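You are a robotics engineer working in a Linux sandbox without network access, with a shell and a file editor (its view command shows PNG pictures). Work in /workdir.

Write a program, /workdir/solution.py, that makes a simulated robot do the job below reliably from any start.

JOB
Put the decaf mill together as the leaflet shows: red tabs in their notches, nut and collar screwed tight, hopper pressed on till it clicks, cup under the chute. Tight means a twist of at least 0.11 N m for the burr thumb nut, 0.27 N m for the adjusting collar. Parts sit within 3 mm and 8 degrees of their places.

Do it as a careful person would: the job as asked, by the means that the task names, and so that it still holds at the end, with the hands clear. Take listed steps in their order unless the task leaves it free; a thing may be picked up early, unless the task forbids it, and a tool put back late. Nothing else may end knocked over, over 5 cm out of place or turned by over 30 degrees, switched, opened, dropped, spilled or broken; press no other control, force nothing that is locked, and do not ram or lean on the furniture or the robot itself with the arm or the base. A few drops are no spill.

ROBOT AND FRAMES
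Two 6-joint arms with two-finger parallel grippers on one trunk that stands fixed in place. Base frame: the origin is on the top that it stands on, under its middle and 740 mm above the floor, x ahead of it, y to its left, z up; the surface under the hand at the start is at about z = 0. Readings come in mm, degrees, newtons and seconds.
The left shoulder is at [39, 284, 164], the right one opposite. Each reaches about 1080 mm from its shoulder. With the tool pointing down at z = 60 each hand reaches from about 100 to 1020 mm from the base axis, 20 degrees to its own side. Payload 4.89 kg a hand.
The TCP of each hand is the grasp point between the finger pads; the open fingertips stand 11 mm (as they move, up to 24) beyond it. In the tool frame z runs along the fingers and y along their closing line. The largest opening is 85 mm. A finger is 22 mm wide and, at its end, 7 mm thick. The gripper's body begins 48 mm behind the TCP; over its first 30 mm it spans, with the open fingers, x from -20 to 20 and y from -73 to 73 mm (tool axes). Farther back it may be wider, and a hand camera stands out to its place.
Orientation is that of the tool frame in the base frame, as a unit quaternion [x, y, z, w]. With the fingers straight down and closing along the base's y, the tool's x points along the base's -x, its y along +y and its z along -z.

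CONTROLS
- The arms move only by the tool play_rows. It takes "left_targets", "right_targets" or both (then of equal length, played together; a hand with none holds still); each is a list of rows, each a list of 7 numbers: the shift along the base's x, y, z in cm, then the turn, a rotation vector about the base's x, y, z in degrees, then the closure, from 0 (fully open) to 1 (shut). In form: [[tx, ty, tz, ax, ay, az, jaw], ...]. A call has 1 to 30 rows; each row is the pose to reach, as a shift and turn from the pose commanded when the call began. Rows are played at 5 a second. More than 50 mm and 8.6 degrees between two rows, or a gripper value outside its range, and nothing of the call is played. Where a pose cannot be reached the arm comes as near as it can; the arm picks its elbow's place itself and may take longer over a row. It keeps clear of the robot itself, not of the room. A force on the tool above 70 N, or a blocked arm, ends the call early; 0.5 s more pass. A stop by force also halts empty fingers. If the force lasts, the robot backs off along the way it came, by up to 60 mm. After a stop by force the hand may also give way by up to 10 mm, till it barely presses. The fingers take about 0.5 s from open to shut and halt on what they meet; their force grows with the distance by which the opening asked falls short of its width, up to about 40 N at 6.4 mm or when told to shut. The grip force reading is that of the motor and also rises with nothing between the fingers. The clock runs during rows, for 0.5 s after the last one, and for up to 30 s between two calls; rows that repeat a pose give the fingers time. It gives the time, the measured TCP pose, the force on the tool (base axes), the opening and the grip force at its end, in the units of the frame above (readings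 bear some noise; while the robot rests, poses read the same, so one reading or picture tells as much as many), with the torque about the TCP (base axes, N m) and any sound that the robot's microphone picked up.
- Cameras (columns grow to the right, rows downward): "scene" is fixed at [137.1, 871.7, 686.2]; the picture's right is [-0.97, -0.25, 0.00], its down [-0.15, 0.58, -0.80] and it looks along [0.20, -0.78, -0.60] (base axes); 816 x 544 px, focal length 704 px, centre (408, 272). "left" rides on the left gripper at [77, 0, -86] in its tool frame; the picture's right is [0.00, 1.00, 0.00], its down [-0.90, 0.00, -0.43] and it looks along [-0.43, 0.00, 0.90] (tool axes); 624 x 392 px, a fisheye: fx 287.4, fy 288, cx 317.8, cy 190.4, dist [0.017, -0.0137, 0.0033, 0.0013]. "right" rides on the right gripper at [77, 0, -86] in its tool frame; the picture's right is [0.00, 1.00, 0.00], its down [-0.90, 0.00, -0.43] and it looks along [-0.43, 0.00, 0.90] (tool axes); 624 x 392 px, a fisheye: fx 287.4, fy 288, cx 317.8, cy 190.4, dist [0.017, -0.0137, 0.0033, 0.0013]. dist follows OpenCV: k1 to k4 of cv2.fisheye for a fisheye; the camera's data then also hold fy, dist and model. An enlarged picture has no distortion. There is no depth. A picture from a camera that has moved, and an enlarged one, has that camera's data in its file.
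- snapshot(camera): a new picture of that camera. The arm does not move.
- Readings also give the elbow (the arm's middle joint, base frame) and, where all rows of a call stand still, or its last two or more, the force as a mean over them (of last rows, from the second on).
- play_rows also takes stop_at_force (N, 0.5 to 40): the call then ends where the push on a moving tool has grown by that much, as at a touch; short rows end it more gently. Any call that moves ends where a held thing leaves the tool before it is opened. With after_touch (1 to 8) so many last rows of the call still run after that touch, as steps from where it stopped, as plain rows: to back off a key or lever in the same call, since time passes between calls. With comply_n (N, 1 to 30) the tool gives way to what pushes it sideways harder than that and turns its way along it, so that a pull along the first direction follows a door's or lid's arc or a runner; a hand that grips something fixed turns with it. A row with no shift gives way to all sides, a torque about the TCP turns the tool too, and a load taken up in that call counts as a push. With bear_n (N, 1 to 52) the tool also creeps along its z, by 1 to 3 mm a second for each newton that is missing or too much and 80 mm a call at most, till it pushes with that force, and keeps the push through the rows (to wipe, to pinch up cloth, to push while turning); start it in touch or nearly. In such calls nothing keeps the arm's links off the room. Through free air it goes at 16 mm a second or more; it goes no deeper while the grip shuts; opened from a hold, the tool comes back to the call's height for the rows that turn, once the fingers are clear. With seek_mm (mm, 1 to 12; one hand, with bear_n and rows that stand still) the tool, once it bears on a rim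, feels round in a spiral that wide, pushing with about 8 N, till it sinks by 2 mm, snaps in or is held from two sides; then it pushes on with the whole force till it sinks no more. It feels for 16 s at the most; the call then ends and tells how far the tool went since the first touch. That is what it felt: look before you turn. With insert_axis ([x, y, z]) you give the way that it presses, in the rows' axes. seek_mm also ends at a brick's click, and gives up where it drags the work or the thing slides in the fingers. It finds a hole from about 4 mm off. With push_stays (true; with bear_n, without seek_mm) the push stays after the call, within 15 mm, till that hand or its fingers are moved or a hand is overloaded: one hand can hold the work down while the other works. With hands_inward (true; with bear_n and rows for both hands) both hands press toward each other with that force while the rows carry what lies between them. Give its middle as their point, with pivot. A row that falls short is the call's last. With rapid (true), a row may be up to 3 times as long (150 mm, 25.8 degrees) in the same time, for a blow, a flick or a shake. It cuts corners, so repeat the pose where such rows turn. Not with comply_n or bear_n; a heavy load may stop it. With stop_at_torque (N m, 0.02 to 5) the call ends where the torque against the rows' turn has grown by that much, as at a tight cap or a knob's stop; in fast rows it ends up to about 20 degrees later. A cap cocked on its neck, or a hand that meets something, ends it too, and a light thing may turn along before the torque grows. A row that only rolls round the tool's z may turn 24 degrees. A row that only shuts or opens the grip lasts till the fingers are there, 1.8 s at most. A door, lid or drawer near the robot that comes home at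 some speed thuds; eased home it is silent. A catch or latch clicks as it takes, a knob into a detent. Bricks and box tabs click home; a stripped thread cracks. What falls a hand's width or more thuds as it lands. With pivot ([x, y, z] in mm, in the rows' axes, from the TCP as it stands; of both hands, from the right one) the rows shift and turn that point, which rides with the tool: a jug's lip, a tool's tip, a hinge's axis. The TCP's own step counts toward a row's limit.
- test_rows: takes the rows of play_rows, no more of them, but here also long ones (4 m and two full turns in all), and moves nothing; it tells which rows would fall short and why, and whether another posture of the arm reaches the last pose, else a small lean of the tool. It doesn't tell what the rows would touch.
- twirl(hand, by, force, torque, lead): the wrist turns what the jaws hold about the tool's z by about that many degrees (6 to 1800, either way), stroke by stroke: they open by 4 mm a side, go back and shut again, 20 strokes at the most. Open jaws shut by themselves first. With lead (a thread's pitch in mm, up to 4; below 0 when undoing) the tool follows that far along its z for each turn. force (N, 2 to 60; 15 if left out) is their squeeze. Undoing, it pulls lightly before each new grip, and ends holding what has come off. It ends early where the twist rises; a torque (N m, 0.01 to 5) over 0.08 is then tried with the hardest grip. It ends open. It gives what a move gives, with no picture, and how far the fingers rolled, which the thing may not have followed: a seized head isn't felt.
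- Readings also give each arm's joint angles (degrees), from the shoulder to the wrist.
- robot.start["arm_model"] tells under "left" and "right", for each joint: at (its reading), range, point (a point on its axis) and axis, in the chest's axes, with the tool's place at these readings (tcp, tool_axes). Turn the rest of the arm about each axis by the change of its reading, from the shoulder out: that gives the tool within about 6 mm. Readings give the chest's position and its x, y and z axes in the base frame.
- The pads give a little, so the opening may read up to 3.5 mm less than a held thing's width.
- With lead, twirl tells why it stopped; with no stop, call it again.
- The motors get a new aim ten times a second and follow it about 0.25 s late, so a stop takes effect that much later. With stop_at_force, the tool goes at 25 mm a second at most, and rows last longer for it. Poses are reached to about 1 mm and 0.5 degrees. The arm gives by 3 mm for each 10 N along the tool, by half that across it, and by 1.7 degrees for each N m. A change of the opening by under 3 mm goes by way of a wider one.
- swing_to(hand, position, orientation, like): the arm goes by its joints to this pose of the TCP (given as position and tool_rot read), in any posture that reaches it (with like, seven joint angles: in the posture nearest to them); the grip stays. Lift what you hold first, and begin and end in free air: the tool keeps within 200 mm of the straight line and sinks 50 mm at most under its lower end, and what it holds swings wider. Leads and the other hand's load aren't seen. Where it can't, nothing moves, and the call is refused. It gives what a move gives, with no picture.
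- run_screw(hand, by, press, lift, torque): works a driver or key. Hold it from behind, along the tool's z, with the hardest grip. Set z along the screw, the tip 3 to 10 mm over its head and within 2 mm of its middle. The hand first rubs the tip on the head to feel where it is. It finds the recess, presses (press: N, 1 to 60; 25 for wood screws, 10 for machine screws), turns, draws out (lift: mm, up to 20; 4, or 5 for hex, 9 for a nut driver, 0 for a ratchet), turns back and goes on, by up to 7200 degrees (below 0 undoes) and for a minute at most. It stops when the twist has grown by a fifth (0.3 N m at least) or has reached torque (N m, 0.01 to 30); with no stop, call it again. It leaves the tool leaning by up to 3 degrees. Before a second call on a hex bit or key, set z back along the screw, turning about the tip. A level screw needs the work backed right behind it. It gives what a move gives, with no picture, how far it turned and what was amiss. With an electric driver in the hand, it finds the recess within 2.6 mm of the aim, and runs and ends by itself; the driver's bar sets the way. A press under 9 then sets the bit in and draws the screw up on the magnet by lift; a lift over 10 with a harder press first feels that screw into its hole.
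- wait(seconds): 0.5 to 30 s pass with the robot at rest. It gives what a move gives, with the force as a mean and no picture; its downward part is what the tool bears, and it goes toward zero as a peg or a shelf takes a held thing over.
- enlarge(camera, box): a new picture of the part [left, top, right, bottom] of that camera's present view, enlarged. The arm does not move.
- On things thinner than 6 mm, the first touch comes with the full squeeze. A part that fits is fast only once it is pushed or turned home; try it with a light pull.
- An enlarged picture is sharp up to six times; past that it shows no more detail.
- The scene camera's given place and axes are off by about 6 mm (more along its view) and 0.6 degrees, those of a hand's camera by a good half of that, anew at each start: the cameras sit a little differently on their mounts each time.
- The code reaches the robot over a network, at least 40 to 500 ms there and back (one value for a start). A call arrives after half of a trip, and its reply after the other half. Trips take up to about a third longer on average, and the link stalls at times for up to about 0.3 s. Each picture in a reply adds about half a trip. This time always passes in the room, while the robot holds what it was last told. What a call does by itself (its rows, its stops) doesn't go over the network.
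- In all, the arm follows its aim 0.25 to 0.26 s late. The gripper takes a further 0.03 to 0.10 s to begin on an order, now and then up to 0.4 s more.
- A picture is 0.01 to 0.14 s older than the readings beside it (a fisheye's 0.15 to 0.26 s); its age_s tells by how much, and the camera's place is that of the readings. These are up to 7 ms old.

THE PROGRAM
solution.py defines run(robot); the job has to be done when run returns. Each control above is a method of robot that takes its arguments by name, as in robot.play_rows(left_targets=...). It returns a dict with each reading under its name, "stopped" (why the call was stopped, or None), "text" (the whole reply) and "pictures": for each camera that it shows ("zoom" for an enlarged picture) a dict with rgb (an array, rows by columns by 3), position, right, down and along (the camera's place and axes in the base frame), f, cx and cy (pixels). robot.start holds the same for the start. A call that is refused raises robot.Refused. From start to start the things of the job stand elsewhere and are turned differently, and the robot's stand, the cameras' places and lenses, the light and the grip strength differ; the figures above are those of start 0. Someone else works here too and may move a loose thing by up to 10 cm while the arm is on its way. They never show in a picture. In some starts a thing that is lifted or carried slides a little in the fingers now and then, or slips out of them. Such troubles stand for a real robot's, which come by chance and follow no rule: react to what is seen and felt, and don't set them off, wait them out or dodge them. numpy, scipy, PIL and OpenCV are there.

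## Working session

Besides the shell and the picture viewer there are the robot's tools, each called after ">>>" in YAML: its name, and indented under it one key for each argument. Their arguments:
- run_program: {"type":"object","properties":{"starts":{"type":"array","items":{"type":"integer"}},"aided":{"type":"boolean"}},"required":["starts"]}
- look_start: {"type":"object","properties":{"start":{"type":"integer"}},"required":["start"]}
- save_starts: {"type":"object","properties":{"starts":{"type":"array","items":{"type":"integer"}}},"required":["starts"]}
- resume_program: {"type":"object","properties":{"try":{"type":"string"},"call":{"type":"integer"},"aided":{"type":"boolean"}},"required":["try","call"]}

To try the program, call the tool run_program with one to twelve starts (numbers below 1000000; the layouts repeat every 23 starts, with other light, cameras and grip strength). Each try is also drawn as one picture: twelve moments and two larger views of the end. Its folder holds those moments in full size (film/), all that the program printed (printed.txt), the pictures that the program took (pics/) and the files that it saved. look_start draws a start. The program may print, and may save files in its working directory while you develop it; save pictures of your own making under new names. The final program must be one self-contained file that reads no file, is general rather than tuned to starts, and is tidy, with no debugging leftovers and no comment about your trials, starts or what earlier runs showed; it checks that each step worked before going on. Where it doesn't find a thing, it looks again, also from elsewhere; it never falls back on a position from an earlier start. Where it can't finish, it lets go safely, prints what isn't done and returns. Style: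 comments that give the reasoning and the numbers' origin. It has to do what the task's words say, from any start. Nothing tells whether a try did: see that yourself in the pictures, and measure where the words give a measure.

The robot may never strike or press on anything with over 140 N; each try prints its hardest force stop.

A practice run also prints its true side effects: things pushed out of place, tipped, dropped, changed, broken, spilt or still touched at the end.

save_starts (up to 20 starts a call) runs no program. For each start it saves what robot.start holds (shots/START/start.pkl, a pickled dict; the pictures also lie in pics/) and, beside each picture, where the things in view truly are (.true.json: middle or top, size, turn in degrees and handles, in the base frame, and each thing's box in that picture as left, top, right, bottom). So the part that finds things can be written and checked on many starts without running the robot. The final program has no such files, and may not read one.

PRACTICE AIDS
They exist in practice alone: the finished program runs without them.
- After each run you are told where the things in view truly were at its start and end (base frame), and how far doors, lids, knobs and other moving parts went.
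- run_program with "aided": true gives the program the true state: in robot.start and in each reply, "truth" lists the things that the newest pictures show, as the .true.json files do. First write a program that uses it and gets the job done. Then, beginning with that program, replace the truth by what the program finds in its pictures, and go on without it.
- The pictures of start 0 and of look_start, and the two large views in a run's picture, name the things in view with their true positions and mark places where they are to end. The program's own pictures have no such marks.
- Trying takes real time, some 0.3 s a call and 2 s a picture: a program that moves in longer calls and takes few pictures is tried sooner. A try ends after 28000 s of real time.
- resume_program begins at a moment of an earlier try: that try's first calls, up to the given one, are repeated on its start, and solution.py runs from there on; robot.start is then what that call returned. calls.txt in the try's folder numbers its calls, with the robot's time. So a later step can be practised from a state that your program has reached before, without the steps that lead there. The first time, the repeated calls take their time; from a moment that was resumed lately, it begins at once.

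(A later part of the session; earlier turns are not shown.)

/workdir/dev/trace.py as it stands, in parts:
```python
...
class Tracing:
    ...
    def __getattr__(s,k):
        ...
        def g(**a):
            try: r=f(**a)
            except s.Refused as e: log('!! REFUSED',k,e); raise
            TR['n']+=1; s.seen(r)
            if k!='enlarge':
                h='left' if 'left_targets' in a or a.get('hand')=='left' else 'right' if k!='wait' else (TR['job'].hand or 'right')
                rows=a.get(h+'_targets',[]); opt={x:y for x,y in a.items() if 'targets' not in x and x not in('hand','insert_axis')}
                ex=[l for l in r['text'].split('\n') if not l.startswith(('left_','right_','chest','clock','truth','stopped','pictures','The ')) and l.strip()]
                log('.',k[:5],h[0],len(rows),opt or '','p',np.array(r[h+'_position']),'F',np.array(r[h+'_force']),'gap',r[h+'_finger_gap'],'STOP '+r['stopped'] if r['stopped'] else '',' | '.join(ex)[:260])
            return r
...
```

```bash
cd /workdir && grep -v '^ *[0-9]* *[0-9.]* *\. ' runs/024_start14/log.txt | grep -v 'make_way' | cut -c1-220 | head -150
```

```text
   0    0.0 ===== sweeper0
   0    0.0 > survey sweeper False
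  12   10.3   > calibrate right
  23   39.2     = mount [ 1.9  1.8 -4.3] [-2.3 -4.   7.2]/10 mill [382.   -7.4   0. ] head 167.1 err [-1.2  0.2] dyaw -0.9 sup 0.58 0.59 0.73 0.73 0.39 0.62 [2.7s]
  23   39.2   > calibrate left
  36   66.3     = mount [ 2.2 -3.1 -2.7] [ 1.8 -1.3 -0. ]/10 mill [382.6  -7.9   0. ] head 167.3 err [-0.6 -0.4] dyaw -0.7 sup 0.57 0.70 0.69 0.41 0.41 0.64 [3.6s]
  36   66.3   = mill [382.6  -7.9   0. ] head 167.3 err [-0.6 -0.4] dyaw -0.7 boards 2
                        lid foot [ 156.  -158.    -0.5] tilt 0.0 err [-1.   0.  -1.2] truetilt 0 age 0
                        seal foot [ 312.  -130.     7.2] tilt 0.0 err [-2.   0.  -1.2] truetilt 0 age 0
                        cup foot [ 308.  -226.     6.4] tilt 0.0 err [-2.   0.  -2.1] truetilt 0 age 0
                        collar foot [398. 262.   0.] tilt 0.0 err [ 7.   2.  -8.2] truetilt 0 age 0
                        ring foot [298. 264.   0.] tilt 0.0 err [ 3.   1.  -8.2] truetilt 0 age 0 dyaw 86.0
                        hopper foot [154. -36.   0.] tilt 0.0 err [1. 0. 0.] truetilt 0 age 0
                        sweeper foot [142.  50.   0.] tilt 0.0 err [ 1.   0.  -0.2] truetilt 0 age 0
                        cone foot [327.9 202.6   3.6] tilt 15.0 err [ 3.  -0.  -4.7] truetilt 0 age 0
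                        nut foot [308. 100.   0.] tilt 0.0 err [ 1.  -1.   0.3] truetilt 0 age 0 [27.2s]
  36   66.3 > take sweeper
  36   66.3   > choose_grasp sweeper
  36   66.3     = left local [ 0.   0.  31.6] lean 0 merit 0.9 [0.2s]
  36   66.3   > examine left sweeper
  40   88.1     = sweeper foot [140.4  49.7   0.1] tilt 0.0 err [-0.6 -0.3 -0.1] truetilt 0 age 0 sup 0.65 0.59 0.28 0.27 [1.6s]
  40   88.1   > choose_grasp sweeper left
  40   88.1     = left local [ 0.   0.  31.6] lean 0 merit 5.9 [0.3s]
  44  102.1   > confirm left sweeper
  45  102.1     = sweeper foot [140.4  49.8  -0.1] tilt 0.0 err [-0.6 -0.2 -0.2] truetilt 0 age 0 sup 0.81 0.68 [0.2s]
  49  107.6   = held [-0.1 -0.  30.8] axis [  -0.2    0.  -100. ] | sweeper foot [140.6  50.   -0.1] tilt 0.0 err [-0.5 -0.  -0.2] truetilt 0 age 0 [3.1s]
  49  107.6 > lift
  51  110.8 > set_in sweeper
  53  117.1   > look_at_mill left
  55  117.1     = mill [382.7  -7.    0. ] head 167.5 err [-0.5  0.3] dyaw -0.5 sup 0.64 0.77 [0.5s]
  56  120.4   > look_in_hand
  57  120.4     = held [ 0.1 -0.5 30.5] axis [   0.4    0.3 -100. ] | sweeper foot [382.   -6.9 190.6] tilt 0.4 err [-0.   0.2  0.5] truetilt 0 age 0 sup 0.61 0.53 0.61 0.59 [0.5s]
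  57  120.4   > lower sweeper 195
  64  129.0     > press 7 26
  65  135.0       = foot [  0.    0.3 147.3] [0.0s]
  65  135.0     > press 9
  66  143.8       = foot [  0.6   0.5 125.4] [0.0s]
  66  143.8     > press 7 12
  67  147.0       = foot [  0.6   0.6 125. ] [0.0s]
  67  147.0     = True foot [  0.6   0.6 125. ] [0.1s]
  67  147.0 > drive_home sweeper
  67  147.0   = foot [  0.6   0.6 125. ] [] [0.0s]
  67  147.0 > let_go
  69  151.1 > inspect left sweeper
  72  154.4   = True 0.73:[0.1 1.  0.6]/0.3 0.66:[-0.5  1.1  1.6]/4.8 0.51:[0.3 0.9 3.9]/7.6 true sweeper foot [382.7  -7.  125. ] tilt 0.0 err [-0.3  1.  -0.2] truetilt 0 age 0 [0.6s]
  72  154.4 ===== cone72
  72  154.4 > take cone
  72  154.4   > choose_grasp cone
  72  154.4     = left local [-0.2  0.1 28.2] lean 14 merit -3.9 [0.8s]
  72  154.4   > examine left cone
  76  165.2     = cone foot [323.  203.5   7.5] tilt 0.0 err [-0.  -0.5 -0.5] truetilt 0 age 0 sup 0.60 0.55 0.60 0.42 [2.8s]
  76  165.2   > choose_grasp cone left
  76  165.2     = left local [ 0.   0.  26.3] lean 0 merit 6.9 [0.4s]
  79  174.9   > confirm left cone
  80  174.9     = cone foot [323.  203.5   7.4] tilt 0.0 err [-0.  -0.5 -0.6] truetilt 0 age 0 sup 0.54 0.56 [0.2s]
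  85  181.7   = held [-0.7  0.  26.8] axis [   0.   -0. -100.] | cone foot [322.5 202.7   7.4] tilt 0.4 err [ 0.5 -0.2 -0.6] truetilt 0 age 0 [4.3s]
  85  181.7 > lift
  87  184.7 > set_in cone
  88  188.0   > look_at_mill left
  90  188.0     = mill [382.6  -6.7   0. ] head 167.4 err [-0.6  0.8] dyaw -0.6 sup 0.60 0.69 [0.6s]
  91  191.1   > look_in_hand
  92  191.1     = held [-0.4 -0.4 26.2] axis [   0.9   -0.6 -100. ] | cone foot [382.8  -6.4 192.7] tilt 0.6 err [-0.3 -0.4 -0.3] truetilt 0 age 0 sup 0.62 0.63 0.60 0.59 [0.6s]
  92  191.1   > lower cone 180
  97  197.9     > press 7 21
  98  202.9       = foot [ -0.3   0.5 138.9] [0.0s]
  98  202.9     = True foot [ -0.3   0.5 138.9] [0.0s]
  98  202.9 > drive_home cone
  98  202.9   = foot [ -0.3   0.5 138.9] [] [0.0s]
  98  202.9 > let_go
 100  206.6 > inspect left cone
 103  209.5   = True 0.48:[0.1 0.3 0.6]/0.8 0.39:[ 0.3 -0.5 -1. ]/13.5 0.40:[ 1.  -0.5  5.3]/4.8 true cone foot [382.6  -6.7 139. ] tilt 0.0 err [-0.4  0.3  0. ] truetilt 0 age 0 [0.7s]
 103  209.5 ===== nut103
 103  209.5 > take nut
 103  209.5   > choose_grasp nut
 103  209.5     = left local [ 0.   0.  27.5] lean 0 merit 1.5 [0.3s]
 103  209.5   > examine left nut
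 107  216.6     = nut foot [306.7 100.6  -0.1] tilt 0.0 err [-0.3 -0.4  0.2] truetilt 0 age 0 sup 0.50 0.41 0.39 0.50 [2.0s]
 107  216.6   > choose_grasp nut left
 107  216.6     = left local [-0.  -5.  27.5] lean 0 merit 4.0 [0.4s]
 110  226.8   > confirm left nut
 111  226.8     = nut foot [306.8 100.6  -0.1] tilt 0.0 err [-0.2 -0.4  0.2] truetilt 0 age 0 sup 0.60 0.54 [0.2s]
 115  232.6   = held [ 4.6 -0.  27.7] axis [  -0.    0. -100.] | nut foot [306.9 100.6  -0.1] tilt 0.0 err [-0.1 -0.4  0.2] truetilt 0 age 0 [3.1s]
 115  232.6 > lift
 117  235.9 > set_in nut
 118  239.2   > look_at_mill left
 120  239.2     = mill [382.9  -6.9  -0. ] head 167.5 err [-0.3  0.5] dyaw -0.5 sup 0.53 0.61 [0.6s]
 121  242.3   > look_in_hand
 122  242.3     = held [ 4.9 -0.5 27.7] axis [   1.1    1.  -100. ] | nut foot [382.6  -6.5 189.8] tilt 0.7 err [-0.4 -0.4  0.1] truetilt 0 age 0 sup 0.51 0.50 0.47 0.53 [0.6s]
 122  242.3   > lower nut 240
 129  250.9     > press 7 11
 130  253.9       = foot [  0.2   0.9 164.3] [0.0s]
 130  253.9     = True foot [  0.2   0.9 164.3] [0.0s]
 130  253.9 > drive_home nut
 138  416.1   = foot [  3.5  -3.4 158.7] [] [0.1s]
 138  416.1 > let_go
 140  419.1 > inspect left nut
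 143  422.1   = True 0.54:[ 0.4  0.4 -0.3]/1.0 0.53:[ 0.4  0.7 -0.1]/3.4 0.53:[ 0.7  0.3 -0.1]/0.8 true nut foot [382.9  -6.9 157. ] tilt 0.0 err [-0.1  0.1  0.3] truetilt 0 age 0 [0.6s]
 143  422.1 ===== ring143
 143  422.1 > take ring
 143  422.1   > choose_grasp ring
 143  422.1     = left local [ 0.   0.  39.5] lean 0 merit 6.8 [0.2s]
 143  422.1   > examine left ring
 147  431.3     = ring foot [294.8 262.7   7.7] tilt 0.0 err [-0.2 -0.3 -0.5] truetilt 0 age 0 dyaw -1.1 sup 0.64 0.63 0.64 0.30 [2.1s]
 147  431.3   > choose_grasp ring left
 147  431.3     = left local [ 0.   0.  39.5] lean 0 merit 12.0 [0.0s]
 150  442.4   > confirm left ring
 151  442.4     = ring foot [294.7 262.6   7.7] tilt 0.0 err [-0.3 -0.4 -0.5] truetilt 0 age 0 dyaw -1.1 sup 0.68 0.59 [0.2s]
 157  451.1   = held [-0.1 -0.  39.4] axis [  -0.4   -0.  -100. ] | ring foot [294.7 263.2   7.7] tilt 0.1 err [-0.3  0.3 -0.5] truetilt 0 age 0 dyaw -1.1 [2.8s]
 157  451.1 > lift
 159  454.1 > set_in ring
 160  458.4   > look_at_mill left
 162  458.4     = mill [383.6  -7.5   0. ] head 167.5 err [ 0.4 -0.1] dyaw -0.5 sup 0.53 0.60 [0.6s]
 163  461.4   > look_in_hand
 164  461.4     = held [ 0.4 -0.4 37.6] axis [   0.9   -0.4 -100. ] | ring foot [383.5  -7.9 196.5] tilt 0.7 err [-0.5  1.3  1.3] truetilt 0 age 0 dyaw -0.6 sup 0.72 0.72 0.71 0.44 [0.4s]
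 164  461.4   > lower ring 0
 172  472.5     > press 7 12
 173  475.8       = foot [ -0.    0.8 137.6] [0.0s]
 178  489.9     > press 9
 179  492.8       = foot [  0.9  -0.6 132.4] [0.0s]
 179  492.8     > press 7 12
 180  496.1       = foot [  0.8  -0.6 132.3] [0.0s]
 180  496.1     = True foot [  0.8  -0.6 132.3] [0.1s]
 180  496.1 > drive_home ring
 180  496.1   = foot [  0.8  -0.6 132.3] [] [0.0s]
 180  496.1 > let_go
 182  499.6 > inspect left ring
 185  502.4   = True 0.74:[ 0.1 -0.4  0.8]/0.4 0.74:[ 0.1 -0.4  0.8]/0.3 0.72:[-0.  -0.9  0.6]/2.7 true ring foot [383.6  -7.5 131. ] tilt 0.0 err [ 0.6  0.5 -0.2] truetilt 0 age 0 dyaw -1.5 [0.4s]
 185  502.4 ===== collar185
 185  502.4 > take collar
 185  502.4   > choose_grasp collar
 185  502.4     = left local [ 0.   0.  24.6] lean 0 merit 2.0 [0.6s]
 185  502.4   > examine left collar
 189  512.0     = collar foot [390.8 259.5   8. ] tilt 0.0 err [-0.2 -0.5 -0.2] truetilt 0 age 0 sup 0.67 0.30 0.31 0.66 [2.2s]
 189  512.0   > choose_grasp collar left
 189  512.0     = left local [ 0.   0.  24.6] lean 0 merit 7.0 [0.3s]
 192  521.4   > confirm left collar
 193  521.4     = collar foot [390.9 259.5   8.1] tilt 0.0 err [-0.1 -0.5 -0.1] truetilt 0 age 0 sup 0.82 0.67 [0.2s]
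 198  528.9   = held [-0.4  0.  24.1] axis [   0.2   -0.  -100. ] | collar foot [390.9 259.3   8.1] tilt 0.0 err [-0.1  0.3 -0.1] truetilt 0 age 0 [3.5s]
 198  528.9 > lift
 200  531.9 > set_in collar
 201  535.6   > look_at_mill left
 203  535.6     = mill [382.7  -7.1   0. ] head 167.3 err [-0.5  0.3] dyaw -0.7 sup 0.58 0.67 [0.5s]
 204  538.8   > look_in_hand
 205  538.8     = held [ 0.2 -0.5 23.2] axis [   0.6   -0.5 -100. ] | collar foot [380.2  -8.5 195.1] tilt 0.2 err [-0.8  0.5  0.9] truetilt 0 age 0 sup 0.74 0.75 0.71 0.74 [0.4s]
 205  538.8   > lower collar 150
 213  548.8     > press 7 18
 214  553.2       = foot [ -0.2   0.2 136.6] [0.0s]
 214  553.2     > press 9
 215  558.4       = foot [  0.3   0.6 133.8] [0.0s]
 215  558.4     > press 7 12
```

```bash
cd /workdir && sed -n '/lower collar/,$p' runs/024_start14/log.txt | grep -v make_way | cut -c1-260 | head -75; echo; sed -n '/lower sweeper/,/let_go/p' runs/024_start14/log.txt | cut -c1-300;  sed -n '/drive_home nut/,/let_go/p' runs/024_start14/log.txt | cut -c1-400
```

```text
 205  538.8   > lower collar 150
 206  541.4     . play_ l 4 {'stop_at_force': 8} p [384.3  -7.  194.5] F [ 0.  -1.1 -0.4] gap 59.6  left joints allow a turn about the tool's z of: [170.0, -180.0]
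 207  542.8     . play_ l 3 {'stop_at_force': 8} p [383.7  -7.6 180.1] F [-0.1 -0.2 -1.3] gap 59.6  left joints allow a turn about the tool's z of: [170.0, -180.0]
 208  543.7     . play_ l 1  p [383.1  -7.  179.8] F [-0.2 -0.4 -1.6] gap 59.6  left joints allow a turn about the tool's z of: [170.0, -180.0]
 209  544.7     . play_ l 1  p [384.2  -6.3 179.6] F [-0.8 -0.5 -0.4] gap 59.6  left joints allow a turn about the tool's z of: [170.0, -180.0]
 210  545.7     . play_ l 1  p [383.1  -7.1 178.1] F [ 0.4  0.6 -1. ] gap 59.6  left joints allow a turn about the tool's z of: [170.0, -180.0]
 211  546.7     . play_ l 1  p [383.1  -7.6 179.1] F [ 0.1 -1.  -0.6] gap 59.6  left joints allow a turn about the tool's z of: [170.0, -180.0]
 212  547.7     . play_ l 1  p [384.3  -6.8 178.9] F [-0.5 -0.1 -0.4] gap 59.6  left joints allow a turn about the tool's z of: [170.0, -180.0]
 213  548.8     . play_ l 1  p [384.3  -6.9 178.5] F [ 0.   0.5 -0.6] gap 59.6  left joints allow a turn about the tool's z of: [170.0, -180.0]
 213  548.8     > press 7 18
 214  553.2       . play_ l 18 {'bear_n': 7} p [383.5  -7.  159.8] F [-3.1 -0.9  1.4] gap 59.3  left joints allow a turn about the tool's z of: [170.0, -180.0]
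 214  553.2       = foot [ -0.2   0.2 136.6] [0.0s]
 214  553.2     > press 9
 215  558.4       . play_ l 6 {'bear_n': 9, 'seek_mm': 3} p [382.7  -7.3 157. ] F [ 0.   0.1 -0.4] gap 59.3 STOP stopped in row 6 (left hand): it sank and bears again, or is held from two sides; the commanded pose is now the measured one left joints allow a tu
 215  558.4       = foot [  0.3   0.6 133.8] [0.0s]
 215  558.4     > press 7 12
 216  561.6       . play_ l 12 {'bear_n': 7} p [382.7  -7.3 157. ] F [-1.6  1.1  7.7] gap 59.3  left joints allow a turn about the tool's z of: [170.0, -180.0]
 216  561.6       = foot [  0.3   0.6 133.8] [0.0s]
 216  561.6     = True foot [  0.3   0.6 133.8] [0.0s]
 216  561.6 > drive_home collar
 217  612.8   . twirl l 0 {'by': 720, 'force': 25, 'torque': 0.36, 'lead': 2.0} p [382.5  -7.4 154.8] F [ 0.3 -1.1  0.1] gap 73.1  fingers rolled: 720.0 | strokes: 6
 218  625.0   . twirl l 0 {'by': 720, 'force': 25, 'torque': 0.36, 'lead': 2.0} p [382.5  -7.5 155.1] F [-0.1 -0.6  0. ] gap 73.1 STOP the twist at the wrist rose to the torque asked for fingers rolled: 11.0 | strokes: 2
 218  625.0   = foot [  0.5   0.7 131.9] [] [0.0s]
 218  625.0 > let_go
 219  626.2   . play_ l 1  p [382.5  -7.5 155.1] F [0.7 0.2 1.2] gap 81.1  left joints allow a turn about the tool's z of: [160.0, -190.0]
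 220  628.6   . play_ l 8  p [383.6  -8.5 216.8] F [0.4 0.1 0.2] gap 81.1  left joints allow a turn about the tool's z of: [160.0, -190.0]
 220  628.6 > inspect left collar
 221  630.3   . play_ l 4  p [369.9   4.8 227.6] F [0.5 0.5 0. ] gap 81.1  left joints allow a turn about the tool's z of: [170.0, -170.0]
 222  630.3   . zoom l 52
 222  630.3   = True 0.72:[0.8 0.3 0.4]/0.3 0.39:[-0.4  0.6  8.4]/11.8 0.33:[-0.7 -1.   9.9]/11.9 true collar foot [382.7  -7.1 129. ] tilt 0.0 err [-0.3  0.9 -0.2] truetilt 0 age 0 [0.4s]
 222  630.3 ===== seal222
 222  630.3 > take seal
 222  630.3   > choose_grasp seal
 222  630.3     = right local [ 0.   0.  22.4] lean 0 merit 1.7 [0.2s]
 222  630.3   > examine right seal
 223  633.8       . play_ l 8  p [230.9  61.3 401.4] F [ 0.  -0.1  0.6] gap 81.1  left joints allow a turn about the tool's z of: [170.0, -170.0]
 224  638.0     . play_ r 16  p [ 329.5 -155.7  150.2] F [ 0.6  0.1 -0.1] gap 85.0  right joints allow a turn about the tool's z of: [270.0, -70.0]
 225  638.0     . zoom r 53
 226  643.5     . play_ r 20  p [ 281.1 -118.4  153.1] F [ 0.4  0.5 -0.4] gap 85.0  right joints allow a turn about the tool's z of: [120.0, -220.0]
 227  643.5     . zoom r 54
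 227  643.5     = seal foot [ 313.3 -130.     8.5] tilt 0.0 err [-0.7 -0.   0. ] truetilt 0 age 0 sup 0.61 0.55 0.57 0.45 [2.3s]
 227  643.5   > choose_grasp seal right
 227  643.5     = right local [ 0.   0.  22.4] lean 0 merit 6.7 [0.3s]
 228  647.1   . play_ r 1  p [ 281.2 -118.5  153.1] F [-0.4  0.3 -0.4] gap 66.4  right joints allow a turn about the tool's z of: [120.0, -220.0]
 229  649.6   . play_ r 8  p [ 313.8 -131.1  126.7] F [-0.2  0.4 -0.3] gap 66.4  right joints allow a turn about the tool's z of: [170.0, -170.0]
 230  653.1   . play_ r 4 {'stop_at_force': 6} p [ 313.1 -128.9   62.6] F [ 0.  -0.3  0.3] gap 66.4  right joints allow a turn about the tool's z of: [170.0, -170.0]
 230  653.1   > confirm right seal
 231  653.1     . zoom r 55
 231  653.1     = seal foot [ 313.2 -129.8    8. ] tilt 0.0 err [-0.8  0.2 -0.4] truetilt 0 age 0 sup 0.74 0.58 [0.2s]
 232  655.1   . play_ r 3  p [ 312.5 -130.3   45.6] F [-0.1 -0.1 -0.2] gap 66.4  right joints allow a turn about the tool's z of: [170.0, -170.0]
 233  656.1   . play_ r 1  p [ 312.5 -130.2   45.7] F [ 0.5  0.2 -0.7] gap 66.4  right joints allow a turn about the tool's z of: [170.0, -170.0]
 234  657.1   . play_ r 1  p [ 313.5 -129.6   45.7] F [ 0.4 -0.2 -0.3] gap 66.4  right joints allow a turn about the tool's z of: [170.0, -170.0]
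 235  658.7   . play_ r 4 {'stop_at_force': 5} p [ 312.7 -130.2   28.5] F [-0.2 -0.4  0.6] gap 66.4  right joints allow a turn about the tool's z of: [170.0, -170.0]
 236  659.7   . play_ r 1  p [ 313.6 -129.7   30.5] F [ 0.2  0.2 -0.2] gap 66.4  right joints allow a turn about the tool's z of: [170.0, -170.0]
 237  661.5   . play_ r 1  p [ 313.6 -129.7   30.4] F [ 0.7 -0.4  0.6] gap 54.1  right joints allow a turn about the tool's z of: [170.0, -170.0]
 237  661.5   = held [ 0.4  0.  22.4] axis [   0.2   -0.  -100. ] | seal foot [ 313.2 -129.9    8. ] tilt 0.1 err [-0.8  0.1 -0.4] truetilt 0 age 0 [3.2s]
 237  661.5 > lift
 238  662.7   . play_ r 2  p [ 314.1 -130.3   42.1] F [ 0.7  0.9 -0.1] gap 54.1  right joints allow a turn about the tool's z of: [170.0, -170.0]
 239  664.5   . play_ r 5  p [ 315.5 -130.3  134.1] F [-0.8 -0.1 -0.8] gap 54.1  right joints allow a turn about the tool's z of: [170.0, -170.0]
 239  664.5 > set_in seal
 240  666.6     . play_ l 5  p [122.7 167.2 404.9] F [-0.7 -0.8  0.8] gap 81.1  left joints allow a turn about the tool's z of: [170.0, -170.0]
 241  670.4   . play_ r 13  p [430.7  23.1 232.7] F [ 0.  -0.6 -1.2] gap 54.1  right joints allow a turn about the tool's z of: [170.0, -180.0]
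 241  670.4   > look_at_mill right
 242  670.4     . zoom r 56
 243  670.4     . zoom r 57
 243  670.4     = mill [381.   -6.6   0. ] head 166.8 err [-1.1  1.2] dyaw -1.2 sup 0.54 0.61 [0.6s]
 244  673.5   . play_ r 4  p [379.9  -8.8 217.7] F [0.2 0.3 0.1] gap 54.1  right joints allow a turn about the tool's z of: [170.0, -180.0]
 244  673.5   > look_in_hand
 245  673.5     . zoom r 58
 245  673.5     = held [ 0.8  0.2 21. ] axis [   1.     0.8 -100. ] | seal foot [379.2  -9.1 196.7] tilt 0.8 err [-0.9 -1.1  1.2] truetilt 0 age 0 sup 0.75 0.76 0.74 0.73 [0.6s]
 245  673.5   > lower seal 195
 246  676.5     . play_ r 6 {'stop_at_force': 8} p [380.7  -4.4 192.3] F [0.1 1.  0.3] gap 54.1  right joints allow a turn about the tool's z of: [170.0, -180.0]
 247  677.5     . play_ r 1  p [382.1  -6.9 191.3] F [-0.2  0.9  0.1] gap 54.1  right joints allow a turn about the tool's z of: [170.0, -180.0]
 248  678.5     . play_ r 1  p [382.3  -5.6 190.6] F [ 0.1 -0.2 -0.9] gap 54.1  right joints allow a turn about the tool's z of: [170.0, -180.0]
 249  679.5     . play_ r 1  p [381.4  -6.4 191.3] F [-0.7 -0.4  0.4] gap 54.1  right joints allow a turn about the tool's z of: [170.0, -180.0]

  57  120.4   > lower sweeper 195
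  58  122.9     . play_ l 4 {'stop_at_force': 8} p [382.4  -6.7 202.1] F [-0.6 -1.1 -0.1] gap 15.6  left joints allow a turn about the tool's z of: [170.0, -180.0]
  59  123.9     . play_ l 1  p [383.2  -6.1 200.8] F [-0.5  0.3  0.1] gap 15.6  left joints allow a turn about the tool's z of: [170.0, -180.0]
  60  124.9     . play_ l 1  p [382.9  -6.3 201.1] F [-0.2  0.   1.5] gap 15.6  left joints allow a turn about the tool's z of: [170.0, -180.0]
  61  125.9     . play_ l 1  p [383.4  -7.2 201.2] F [-0.7  0.3 -0.2] gap 15.6  left joints allow a turn about the tool's z of: [170.0, -180.0]
  62  127.0     . play_ l 1  p [382.9  -7.4 199.3] F [ 0.  -0.7  0.6] gap 15.6  left joints allow a turn about the tool's z of: [170.0, -180.0]
  63  128.0     . play_ l 1  p [382.7  -6.5 200.7] F [-0.4 -0.2  0.5] gap 15.6  left joints allow a turn about the tool's z of: [170.0, -180.0]
  64  129.0     . play_ l 1  p [384.   -6.8 200.2] F [ 0.1 -0.4 -0.2] gap 15.6  left joints allow a turn about the tool's z of: [170.0, -180.0]
  64  129.0     > press 7 26
  65  135.0       . play_ l 26 {'bear_n': 7} p [383.1  -7.  177.8] F [-2.7 -0.1  0. ] gap 15.6  left joints allow a turn about the tool's z of: [170.0, -180.0]
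  65  135.0       = foot [  0.    0.3 147.3] [0.0s]
  65  135.0     > press 9
  66  143.8       . play_ l 6 {'bear_n': 9, 'seek_mm': 3} p [382.5  -7.8 155.9] F [-1.5  3.7  1.2] gap 15.2 STOP stopped in row 6 (left hand): it sank and bears again, or is held from two sides; the commanded pose is now the measured one left joints allow a turn about the tool's z of: [170.0, -170.0
  66  143.8       = foot [  0.6   0.5 125.4] [0.0s]
  66  143.8     > press 7 12
  67  147.0       . play_ l 12 {'bear_n': 7} p [382.5  -7.7 155.5] F [0.6 1.9 6.8] gap 15.1  left joints allow a turn about the tool's z of: [170.0, -170.0]
  67  147.0       = foot [  0.6   0.6 125. ] [0.0s]
  67  147.0     = True foot [  0.6   0.6 125. ] [0.1s]
  67  147.0 > drive_home sweeper
  67  147.0   = foot [  0.6   0.6 125. ] [] [0.0s]
  67  147.0 > let_go
 130  253.9 > drive_home nut
 131  255.6   . play_ l 1  p [386.4 -10.9 192. ] F [ 0.1 -0.5 -0.4] gap 28.2  left joints allow a turn about the tool's z of: [170.0, -170.0]
 132  256.7   . play_ l 2  p [383.1  -7.4 189.3] F [ 0.5 -0.5  0.3] gap 28.2  left joints allow a turn about the tool's z of: [170.0, -180.0]
 133  257.7   . play_ l 1  p [383.8  -6.8 191.2] F [-0.6  0.5 -0.2] gap 28.2  left joints allow a turn about the tool's z of: [170.0, -180.0]
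 134  258.7   . play_ l 1  p [382.9  -6.7 192. ] F [ 0.7 -0.8 -0.4] gap 28.2  left joints allow a turn about the tool's z of: [170.0, -180.0]
 135  307.0   . twirl l 0 {'by': 720, 'force': 25, 'torque': 0.17, 'lead': 1.25} p [382.7  -7.6 190.4] F [ 0.6  0.4 -0.7] gap 27.5  fingers rolled: 720.0 | strokes: 6
 136  355.5   . twirl l 0 {'by': 720, 'force': 25, 'torque': 0.17, 'lead': 1.25} p [382.4  -7.3 188.6] F [ 0.4 -0.3  0.3] gap 27.5  fingers rolled: 720.0 | strokes: 6
 137  404.4   . twirl l 0 {'by': 720, 'force': 25, 'torque': 0.17, 'lead': 1.25} p [383.1  -7.8 186.3] F [-0.4  0.8 -0.2] gap 27.5  fingers rolled: 720.0 | strokes: 6
 138  416.1   . twirl l 0 {'by': 720, 'force': 25, 'torque': 0.17, 'lead': 1.25} p [383.   -7.7 186.3] F [-0.5 -0.3  1. ] gap 27.5 STOP the twist at the wrist rose to the torque asked for fingers rolled: 11.0 | strokes: 2
 138  416.1   = foot [  3.5  -3.4 158.7] [] [0.1s]
 138  416.1 > let_go
```

```bash
cd /workdir && sed -n '/===== ring/,$p' runs/024_start0/log.txt | grep -v make_way | cut -c1-250 | head -90
```

```text
 145  402.7 ===== ring145
 145  402.7 > take ring
 145  402.7   > choose_grasp ring
 145  402.7     = right local [ 0.   0.  39.5] lean 0 merit 2.8 [0.7s]
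 145  402.7   > examine right ring
 146  406.9       . play_ l 9  p [123.9 165.5 404.6] F [0.  0.2 1. ] gap 85.3  left joints allow a turn about the tool's z of: [150.0, -190.0]
 147  411.2     . play_ r 17  p [298.6 317.  126.2] F [-0.9 -0.8  1.1] gap 85.3  right joints allow a turn about the tool's z of: [250.0, -90.0]
 148  411.2     . zoom r 39
 149  414.1       . play_ l 8  p [ 67.8 223.6 629.3] F [-0.5  0.1 -0.6] gap 85.3  left joints allow a turn about the tool's z of: [150.0, -190.0]
 150  417.4     . play_ r 12  p [234.1 309.4 125.7] F [-0.5  0.3 -0.5] gap 85.3  right joints allow a turn about the tool's z of: [160.0, -180.0]
 151  417.4     . zoom r 40
 151  417.4     = ring foot [262.9 341.7   6.6] tilt 10.4 err [0.9 0.9 1.1] truetilt 11 age 0 dyaw 0.4 sup 0.68 0.68 0.68 0.68 [2.8s]
 151  417.4   > choose_grasp ring right
 151  417.4     = right local [ 0.   0.  39.5] lean 0 merit 7.8 [0.1s]
 152  420.7   . play_ r 1  p [234.2 309.4 125.7] F [ 0.  -0.4 -0.4] gap 56.0  right joints allow a turn about the tool's z of: [160.0, -180.0]
 153  421.7   . play_ r 1  p [233.8 309.  130.9] F [ 0.4 -0.7  0.7] gap 56.0  right joints allow a turn about the tool's z of: [160.0, -180.0]
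 154  424.9   . play_ r 11  p [263.3 356.6 130.8] F [0.6 0.4 0.8] gap 56.0  right joints allow a turn about the tool's z of: [200.0, -140.0]
 155  427.4   . play_ r 3 {'stop_at_force': 6} p [264.3 355.9  85.2] F [-0.7  0.3 -0.2] gap 56.0  right joints allow a turn about the tool's z of: [200.0, -140.0]
 155  427.4   > confirm right ring
 156  427.4     . zoom r 41
 156  427.4     = ring foot [262.8 342.    6.5] tilt 10.2 err [0.8 1.1 1.1] truetilt 11 age 0 dyaw 0.4 sup 0.75 0.61 [0.2s]
 157  429.3   . play_ r 3  p [261.9 353.7  70. ] F [-0.1  0.4 -0.1] gap 56.0  right joints allow a turn about the tool's z of: [200.0, -140.0]
 158  430.3   . play_ r 1  p [262.1 352.8  68.7] F [0. 0. 1.] gap 56.0  right joints allow a turn about the tool's z of: [200.0, -140.0]
 159  431.2   . play_ r 1  p [263.  352.7  68.7] F [0.5 0.1 0.1] gap 56.0  right joints allow a turn about the tool's z of: [200.0, -140.0]
 160  432.1   . play_ r 1  p [263.  352.7  68.8] F [-0.4  0.4 -0.7] gap 56.0  right joints allow a turn about the tool's z of: [200.0, -140.0]
 161  434.0   . play_ r 6 {'stop_at_force': 5} p [262.4 350.3  44.5] F [ 0.3  0.3 -0.2] gap 56.0  right joints allow a turn about the tool's z of: [200.0, -140.0]
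 162  434.9   . play_ r 1  p [263.7 348.7  46.2] F [0.7 0.5 0. ] gap 56.0  right joints allow a turn about the tool's z of: [200.0, -140.0]
 163  435.8   . play_ r 1  p [263.7 348.7  45. ] F [ 0.7 -0.4  0.5] gap 56.0  right joints allow a turn about the tool's z of: [200.0, -140.0]
 164  436.8   . play_ r 1  p [262.2 349.6  44.6] F [-0.1  0.6  0.1] gap 56.0  right joints allow a turn about the tool's z of: [200.0, -140.0]
 165  438.4   . play_ r 1  p [262.3 349.7  45.1] F [ 0.8  0.9 -0.5] gap 44.6  right joints allow a turn about the tool's z of: [200.0, -140.0]
 165  438.4   = held [ 0.6 -0.  39.3] axis [   0.5   -0.  -100. ] | ring foot [262.4 342.    6.5] tilt 10.2 err [-0.6  1.1  1.1] truetilt 11 age 0 dyaw 0.4 [4.2s]
 165  438.4 > lift
 166  439.5   . play_ r 2  p [261.7 348.3  57.4] F [ 0.4  0.6 -1.2] gap 44.6  right joints allow a turn about the tool's z of: [200.0, -140.0]
 167  441.2   . play_ r 5  p [263.  349.  156.3] F [-0.2 -0.2 -1. ] gap 44.6  right joints allow a turn about the tool's z of: [200.0, -140.0]
 167  441.2 > set_in ring
 168  444.7   . play_ r 13  p [372.9  56.5 248.8] F [ 0.6  0.2 -0.4] gap 44.6  right joints allow a turn about the tool's z of: [200.0, -140.0]
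 168  444.7   > look_at_mill right
 169  444.7     . zoom r 42
 170  444.7     . zoom r 43
 170  444.7     = mill [358.9   2.2   0. ] head 178.1 err [0.9 0.4] dyaw 0.1 sup 0.46 0.56 [0.7s]
 171  447.5   . play_ r 4  p [359.7   2.3 234.6] F [-0.3 -0.1 -1. ] gap 44.6  right joints allow a turn about the tool's z of: [200.0, -140.0]
 171  447.5   > look_in_hand
 172  447.5     . zoom r 44
 172  447.5     = held [ 0.2  0.6 38.3] axis [  -0.8    0.4 -100. ] | ring foot [359.1   2.1 196.3] tilt 0.8 err [-0.9  1.4  3.1] truetilt 1 age 0 dyaw -0.0 sup 0.72 0.72 0.71 0.35 [0.4s]
 172  447.5   > lower ring 180
 173  449.9     . play_ r 4 {'stop_at_force': 8} p [359.9   2.7 210. ] F [-0.5 -0.1 -1. ] gap 44.6  right joints allow a turn about the tool's z of: [210.0, -140.0]
 174  452.0     . play_ r 7 {'stop_at_force': 8} p [358.2   1.9 177.2] F [-0.7 -0.4 -0.8] gap 44.6  right joints allow a turn about the tool's z of: [210.0, -140.0]
 175  453.0     . play_ r 1  p [359.8   1.9 176.9] F [-2.   0.7  0.1] gap 44.6  right joints allow a turn about the tool's z of: [210.0, -140.0]
 175  453.0     > press 7 12
 176  456.1       . play_ r 12 {'bear_n': 7} p [359.5   2.4 172.1] F [-2.6  2.   3.7] gap 44.6  right joints allow a turn about the tool's z of: [210.0, -140.0]
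 176  456.1       = foot [  0.   -0.4 133.8] [0.0s]
 177  457.6     . play_ r 4 {'bear_n': 5} p [358.9   2.7 172. ] F [-5.4  2.3  5. ] gap 44.6  right joints allow a turn about the tool's z of: [210.0, -130.0]
 178  459.9     . play_ r 8 {'bear_n': 5} p [358.9   2.5 171.9] F [-5.5 -0.4  1.8] gap 44.6  right joints allow a turn about the tool's z of: [200.0, -140.0]
 179  463.2     . play_ r 13 {'bear_n': 5} p [358.9   2.8 171.6] F [-6.9  1.8  5.1] gap 44.3  right joints allow a turn about the tool's z of: [210.0, -130.0]
 179  463.2     > press 7
 180  465.1       . play_ r 6 {'bear_n': 7} p [358.9   2.8 171.5] F [-7.4  1.3  7.3] gap 44.3  right joints allow a turn about the tool's z of: [210.0, -130.0]
 180  465.1       = foot [  0.7  -0.7 133.2] [0.0s]
 180  465.1     = False foot [  0.7  -0.7 133.2] [0.1s]
 180  465.1   > lift
 181  468.2     . play_ r 8 {'stop_at_force': 12} p [360.1   0.5 227.8] F [-0.7  0.4 -2. ] gap 44.3  right joints allow a turn about the tool's z of: [210.0, -130.0]
 182  469.6   . play_ r 3  p [377.   55.1 250.7] F [-0.4 -0.7 -1. ] gap 44.3  right joints allow a turn about the tool's z of: [200.0, -140.0]
 182  469.6   > look_at_mill right
 183  469.6     . zoom r 45
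 184  469.6     . zoom r 46
 184  469.6     = mill [358.9   3.    0. ] head 178.5 err [0.9 0.9] dyaw 0.5 sup 0.45 0.54 [0.6s]
 185  472.3   . play_ r 4  p [359.4   4.  234.2] F [ 0.4  0.8 -0.3] gap 44.3  right joints allow a turn about the tool's z of: [210.0, -140.0]
 185  472.3   > look_in_hand
 186  472.3     . zoom r 47
 186  472.3     = held [ 0.6  0.6 37.6] axis [   0.4    0.3 -100. ] | ring foot [358.5   4.  196.6] tilt 0.8 err [-0.5  0.7  2.4] truetilt 1 age 0 dyaw -0.3 sup 0.75 0.75 0.75 0.61 [0.4s]
 186  472.3   > lower ring 180
 187  474.7     . play_ r 4 {'stop_at_force': 8} p [358.6   3.1 207.6] F [-0.1 -0.5 -1.4] gap 44.3  right joints allow a turn about the tool's z of: [210.0, -130.0]
 188  476.6     . play_ r 6 {'stop_at_force': 8} p [360.1   3.7 177.6] F [-0.1  0.2 -0.5] gap 44.3  right joints allow a turn about the tool's z of: [210.0, -130.0]
 189  477.5     . play_ r 1  p [359.8   3.5 176. ] F [-0.7 -0.4  0.1] gap 44.3  right joints allow a turn about the tool's z of: [210.0, -130.0]
 190  478.4     . play_ r 1  p [359.8   3.6 176.8] F [0.1 0.3 0.3] gap 44.3  right joints allow a turn about the tool's z of: [210.0, -130.0]
 190  478.4     > press 7 12
 191  481.6       . play_ r 12 {'bear_n': 7} p [359.1   3.6 171.2] F [-0.9  0.   4.3] gap 44.3  right joints allow a turn about the tool's z of: [210.0, -130.0]
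 191  481.6       = foot [  0.6  -0.1 133.6] [0.0s]
 192  483.1     . play_ r 4 {'bear_n': 5} p [358.7   4.5 171.2] F [-4.4  1.4  3. ] gap 44.3  right joints allow a turn about the tool's z of: [220.0, -130.0]
 193  485.4     . play_ r 8 {'bear_n': 5} p [358.9   4.2 171.1] F [-5.1 -2.2  5.7] gap 44.3  right joints allow a turn about the tool's z of: [210.0, -130.0]
 193  485.4     > press 7
 194  487.3       . play_ r 6 {'bear_n': 7} p [358.9   4.2 171.1] F [-3.7 -3.   6. ] gap 44.3  right joints allow a turn about the tool's z of: [210.0, -130.0]
 194  487.3       = foot [  1.   -0.5 133.5] [0.0s]
 194  487.3     = False foot [  1.   -0.5 133.5] [0.0s]
 194  487.3   > lift
 195  490.4     . play_ r 8 {'stop_at_force': 12} p [359.8   3.4 228.3] F [ 0.2 -0.1 -0.7] gap 44.3  right joints allow a turn about the tool's z of: [210.0, -130.0]
 196  491.8   . play_ r 3  p [369.5  57.5 247.9] F [ 0.1  0.5 -0.8] gap 44.3  right joints allow a turn about the tool's z of: [210.0, -130.0]
 196  491.8   > look_at_mill right
 197  491.8     . zoom r 48
 198  491.8     . zoom r 49
 198  491.8     = mill [359.1   2.7   0. ] head 178.2 err [1.2 0.7] dyaw 0.2 sup 0.46 0.54 [0.5s]
```

```bash
cd /workdir && sed -i "s/'stopped','pictures','The ')) and l.strip()\]/'stopped','pictures','The ')) and l.strip() and 'joints allow' not in l]/" dev/trace.py && sed -n '/lower seal/,$p' runs/024_start14/log.txt | grep -v make_way | sed 's/[a-z]* joints allow.*//' | cut -c1-260 | sed -n '8,60p'; echo; sed -n '/===== nut/,$p' runs/024_start10/log.txt | grep -v make_way | sed 's/[a-z]* joints allow.*//' | grep -v '\. play.*gap [0-9.]* *$\|\. zoom' | cut -c1-230 | head -90
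```

```text
 251  685.0       . play_ r 18 {'bear_n': 7} p [382.9  -7.  187.1] F [ 0.  -3.9  7.1] gap 54.1  
 251  685.0       = foot [ -1.1   0.4 166.1] [0.0s]
 251  685.0     > press 9
 252  688.3       . play_ r 6 {'bear_n': 9, 'seek_mm': 3} p [383.3  -8.6 170.4] F [ 0.1  0.4 -0.5] gap 54.1 STOP stopped in row 6 (right hand): it sank and bears again, or is held from two sides; the commanded pose is now the measured one 
 252  688.3       = foot [ -1.2   0.7 149.4] [0.0s]
 252  688.3     > press 7 12
 253  691.5       . play_ r 12 {'bear_n': 7} p [383.6  -8.5 170.2] F [-0.9 -0.9  6.7] gap 54.1  
 253  691.5       = foot [ -1.6   0.6 149.2] [0.0s]
 253  691.5     = False foot [ -1.6   0.6 149.2] [0.1s]
 253  691.5   > lift
 254  694.2     . play_ r 6 {'stop_at_force': 12} p [382.8  -8.4 211.1] F [-0.2 -0.7  0. ] gap 54.1  
 255  695.8   . play_ r 3  p [427.7  21.7 233.7] F [-0.4 -0.8  0. ] gap 54.1  
 255  695.8   > look_at_mill right
 256  695.8     . zoom r 59
 257  695.8     . zoom r 60
 257  695.8     = mill [380.8  -7.1  -0. ] head 166.7 err [-1.3  0.7] dyaw -1.3 sup 0.54 0.62 [0.6s]
 258  698.9   . play_ r 4  p [383.4  -6.5 215.1] F [-0.3 -0.8 -0.6] gap 54.1  
 258  698.9   > look_in_hand
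 259  698.9     . zoom r 61
 259  698.9     = held [ 1.   0.1 20.8] axis [  -1.5    1.4 -100. ] | seal foot [382.3  -6.8 194.3] tilt 1.1 err [-1.6 -0.7  1.8] truetilt 1 age 0 sup 0.75 0.75 0.76 0.47 [0.4s]
 259  698.9   > lower seal 195
 260  701.6     . play_ r 5 {'stop_at_force': 8} p [381.3  -5.7 191.9] F [1.  0.9 0. ] gap 54.1  
 261  702.5     . play_ r 1  p [381.1  -7.5 191.3] F [-0.1 -0.3 -0.8] gap 54.1  
 262  703.5     . play_ r 1  p [382.7  -7.8 189.8] F [ 0.  -0.2  0.7] gap 54.1  
 263  704.5     . play_ r 1  p [381.6  -7.3 190.7] F [ 0.1 -0.9 -0.6] gap 54.1  
 263  704.5     > press 7 18
 264  708.9       . play_ r 18 {'bear_n': 7} p [382.4  -7.6 181.4] F [ 1.8 -3.9  1.5] gap 54.1  
 264  708.9       = foot [ -1.1   0.3 160.5] [0.0s]
 264  708.9     > press 9
 265  717.1       . play_ r 6 {'bear_n': 9, 'seek_mm': 3} p [383.5  -8.4 169. ] F [-1.5  1.5  0.8] gap 53.7 STOP stopped in row 6 (right hand): it sank and bears again, or is held from two sides; the commanded pose is now the measured one 
 265  717.1       = foot [ -2.2   0.8 148.2] [0.0s]
 265  717.1     > press 7 12
 266  720.3       . play_ r 12 {'bear_n': 7} p [383.5  -8.4 169. ] F [-3.3 -0.9  7.2] gap 53.7  
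 266  720.3       = foot [ -2.2   0.9 148.2] [0.0s]
 266  720.3     = True foot [ -2.2   0.9 148.2] [0.1s]
 266  720.3 > drive_home seal
 266  720.3   = foot [ -2.2   0.9 148.2] [] [0.0s]
 266  720.3 > let_go
 267  721.9   . play_ r 1  p [383.5  -8.4 168.9] F [ 0.2 -0.5  0. ] gap 61.6  
 268  723.9   . play_ r 6  p [384.   -8.9 213.9] F [ 0.3 -0.9 -0.5] gap 61.6  
 268  723.9 > inspect right seal
 269  725.1   . play_ r 1  p [384.   -8.9 213.8] F [ 0.   0.  -0.2] gap 85.3  
 270  726.7   . play_ r 3  p [370.3 -16.2 230.6] F [0.9 0.1 0.1] gap 85.3  
 271  726.7   . zoom r 62
 271  726.7   = False 0.37:[-0.2  0.4 -0.7]/1.6 0.53:[-1.3  0.9  2.8]/16.4 0.47:[-1.1  0.7  3.3]/12.7 true seal foot [380.8  -7.1 147. ] tilt 0.0 err [-3.2  0.9  0.6] truetilt 0 age 0 [0.5s]
 271  726.7 > inspect left seal
 272  730.4     . play_ r 9  p [ 183.7 -192.7  404.4] F [-0.5 -1.2  0.3] gap 85.3  
 273  733.4   . play_ l 10  p [371.6   4.8 231.2] F [0.2 0.1 0.6] gap 81.1  
 274  733.4   . zoom l 63
 274  733.4   = False 0.42:[-0.  -0.2 -0.4]/2.3 0.53:[-1.4  0.4  2.8]/15.8 0.45:[ 1.1 -0.7  5.9]/12.8 true seal foot [380.8  -7.1 147. ] tilt 0.0 err [-3.2  0.9  0.6] truetilt 0 age 0 [0.8s]
 274  733.4 > recover
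 275  736.0   . wait r 0 {'seconds': 1.0} p [ 184.1 -192.5  404.3] F [-0.1  0.3  0.5] gap 85.3  
 275  736.0   > let_go

 107  195.8 ===== nut107
 107  195.8 > take nut
 107  195.8   > choose_grasp nut
 107  195.8     = right local [ 0.   0.  27.5] lean 0 merit 1.9 [0.1s]
 107  195.8   > examine right nut
 111  204.5     = nut foot [ 185.1 -167.2   13.9] tilt 177.1 err [-0.2  0.6 -0.4] truetilt 180 age 0 sup 0.54 0.55 0.43 0.53 [2.3s]
 111  204.5   > choose_grasp nut right
 111  204.5     = right local [ -6.7   5.7 -13.4] lean 155 merit 16.2 [0.8s]
 115  220.4   > confirm right nut
 116  220.4     = nut foot [ 185.1 -167.2   13.8] tilt 177.3 err [-0.3  0.7 -0.4] truetilt 180 age 0 sup 0.61 0.55 [0.2s]
 120  225.7   = held [ 2.9  0.  16.8] axis [-42.   -0.   90.8] | nut foot [ 185.1 -167.3   13.8] tilt 177.3 err [-0.2  0.6 -0.4] truetilt 178 age 0 [3.9s]
 120  225.7 > lift
 122  228.8 > set_down
 125  242.9   . play_ r 12 {'stop_at_force': 3} p [313.  167.6  32.2] F [ 0.6 -0.6  0.9] gap 18.8 STOP stopped in row 10 (right hand): the force on the tool changed by as much as was asked; the commanded pose now lies on the row's
 125  242.9   > let_go
 128  247.5 ===== nut128
 128  247.5 > take nut
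 128  247.5   > choose_grasp nut
 128  247.5     = left local [18.9 -7.  10.9] lean 75 merit 6.9 [0.1s]
 128  247.5   > examine left nut
 133  258.8     = nut foot [304.6 167.9  17.3] tilt 87.6 err [-0.3 -0.6  0.6] truetilt 89 age 0 sup 0.55 0.46 0.41 0.44 [2.1s]
 133  258.8   > choose_grasp nut left
 133  258.8     = left local [19.1 -5.7 11.6] lean 73 merit 11.7 [0.1s]
 137  271.5   > confirm left nut
 138  271.5     = nut foot [304.6 168.1  17.1] tilt 87.6 err [-0.3 -0.4  0.4] truetilt 89 age 0 sup 0.55 0.53 [0.2s]
 145  279.9   = held [-5.3  0.  22.3] axis [ 95.7   0.  -29. ] | nut foot [304.6 168.2  17.1] tilt 87.6 err [-0.3  0.6  0.4] truetilt 89 age 0 [2.7s]
 145  279.9 > lift
 147  282.7 > set_down
 150  294.6   . play_ l 12 {'stop_at_force': 3} p [311.7 170.2  30. ] F [-1.5  0.9 -0.1] gap 18.1 STOP stopped in row 8 (left hand): the force on the tool changed by as much as was asked; the commanded pose now lies on the row's l
 150  294.6   > let_go
 153  299.0 ===== nut153
 153  299.0 > take nut
 153  299.0   > choose_grasp nut
 153  299.0     = left local [ 0.   0.  27.5] lean 0 merit 1.2 [0.3s]
 153  299.0   > examine left nut
 158  309.0     = nut foot [300.4 172.8   9.4] tilt 0.0 err [-0.6 -0.2  1.7] truetilt 0 age 0 sup 0.40 0.57 0.41 0.56 [3.3s]
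 158  309.0   > choose_grasp nut left
 158  309.0     = left local [ 0.   0.  27.5] lean 0 merit 6.2 [0.3s]
 162  320.1   > confirm left nut
 163  320.1     = nut foot [300.5 172.8   9.2] tilt 0.0 err [-0.5 -0.2  1.5] truetilt 0 age 0 sup 0.61 0.58 [0.3s]
 168  326.6   = held [-0.3  0.  27.8] axis [  -0.4    0.  -100. ] | nut foot [300.3 172.9   9.2] tilt 0.1 err [-0.8 -0.1  1.5] truetilt 0 age 0 [4.3s]
 168  326.6 > lift
 170  329.4 > set_in nut
 172  334.7   > look_at_mill left
 174  334.7     = mill [373.5 -20.5   0. ] head -176.5 err [-0.4 -0.5] dyaw 0.5 sup 0.53 0.56 [0.5s]
 175  337.3   > look_in_hand
 176  337.3     = held [-0.   0.  27.3] axis [   1.6    1.1 -100. ] | nut foot [374.3 -20.2 192.1] tilt 1.3 err [ 0.2 -0.   1.4] truetilt 0 age 0 sup 0.52 0.53 0.53 0.51 [0.5s]
 176  337.3   > lower nut 255
 181  343.7     > press 7 11
 182  346.6       = foot [ -0.9   0.  166.2] [0.0s]
 182  346.6     > press 9
 183  350.9       . play_ l 6 {'bear_n': 9, 'seek_mm': 3} p [375.2 -21.2 193. ] F [0.8 0.4 0. ] gap 17.4 STOP stopped in row 6 (left hand): it sank and bears again, or is held from two sides; the commanded pose is now the measured
 183  350.9       = foot [ -1.3   0.4 165.7] [0.0s]
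 183  350.9     > press 7 12
 184  354.1       = foot [ -1.3   0.4 165.7] [0.0s]
 184  354.1     = False foot [ -1.3   0.4 165.7] [0.0s]
 184  354.1   > lift
 185  355.4     . play_ l 3 {'stop_at_force': 12} p [375.2 -21.2 193. ] F [-0.3 -0.5 -0.8] gap 17.4 STOP stopped in row 2 (left hand): the force on the tool changed by as much as was asked; the commanded pose now lies on the row's
 185  355.4     !! Trouble the left hand was held up on its way (stopped in row 2 (left hand): the force on the tool changed by as much as was asked; the commanded pose now lies on the row's line, as far along as the tool got)
 185  355.4   !! Trouble the left hand was held up on its way (stopped in row 2 (left hand): the force on the tool changed by as much as was asked; the commanded pose now lies on the row's line, as far along as the tool got)
 185  355.4 > recover
 186  357.1   . wait l 0 {'seconds': 1.0} p [375.2 -21.2 193. ] F [ 1.   1.2 -0.3] gap 17.4  
 186  357.1   > lift
 187  358.3     . play_ l 3 {'stop_at_force': 12} p [375.2 -21.2 193.1] F [-0.7 -0.2 -0.7] gap 17.4 STOP stopped in row 2 (left hand): the force on the tool changed by as much as was asked; the commanded pose now lies on the row's
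 187  358.3     !! Trouble the left hand was held up on its way (stopped in row 2 (left hand): the force on the tool changed by as much as was asked; the commanded pose now lies on the row's line, as far along as the tool got)
 188  360.1   . wait l 0 {'seconds': 1.0} p [375.2 -21.2 193.1] F [-0.3 -0.4 -0.3] gap 17.4  
 188  360.1   > lift
 189  361.3     . play_ l 3 {'stop_at_force': 12} p [375.2 -21.2 193.1] F [-0.4  0.2 -0.3] gap 17.4 STOP stopped in row 2 (left hand): the force on the tool changed by as much as was asked; the commanded pose now lies on the row's
 189  361.3     !! Trouble the left hand was held up on its way (stopped in row 2 (left hand): the force on the tool changed by as much as was asked; the commanded pose now lies on the row's line, as far along as the tool got)
 190  363.0   . wait l 0 {'seconds': 1.0} p [375.2 -21.2 193.1] F [-0.9 -0.4 -0.2] gap 17.4  
 190  363.0   > let_go
 192  365.9 ===== nut192
 192  365.9 > survey nut True
 206  381.8   = mill [373.6 -19.2   0. ] head -175.4 err [-0.2  0. ] dyaw 1.6 boards 2
                        lid foot [ 216.  -394.    -0.5] tilt 0.0 err [-3.  -5.  -5.2] truetilt 7 age 0
                        seal foot [ 407.6 -305.1   14.4] tilt 15.0 err [-3.   1.   5.8] truetilt 0 age 0
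                        collar foot [116. 158.   8.] tilt 0.0 err [ 0.  -2.   7.8] truetilt 0 age 0
                        ring foot [226. 320.   8.] tilt 0.0 err [ 1.  -6.   7.8] truetilt 0 age 0 dyaw 21.0
                        hopper foot [ 372. -202.    8.] tilt 0.0 err [-2.  0.  0.] truetilt 0 age 0
                        cup foot [ 476.9 -168.     5.5] tilt 15.0 err [-2. -1.  0.] truetilt 11 age 0
                        nut foot [ 425.3 -333.7   20.9] tilt 115.0 err [  48.  -308.  -154.2] truetilt 0 age 0 [50.3s]
 206  381.8 > take nut
 206  381.8   > choose_grasp nut
 206  381.8     !! Trouble no hand can get at it
 206  381.8   !! Trouble no hand can get at it
 206  381.8 > recover
 207  414.3   . wait l 0 {'seconds': 1.0} p [300.6 170.  379.2] F [-0.4  0.  -0.1] gap 85.1  
 207  414.3   > let_go
 208  415.2 ===== nut208
 208  415.2 > survey nut True
```

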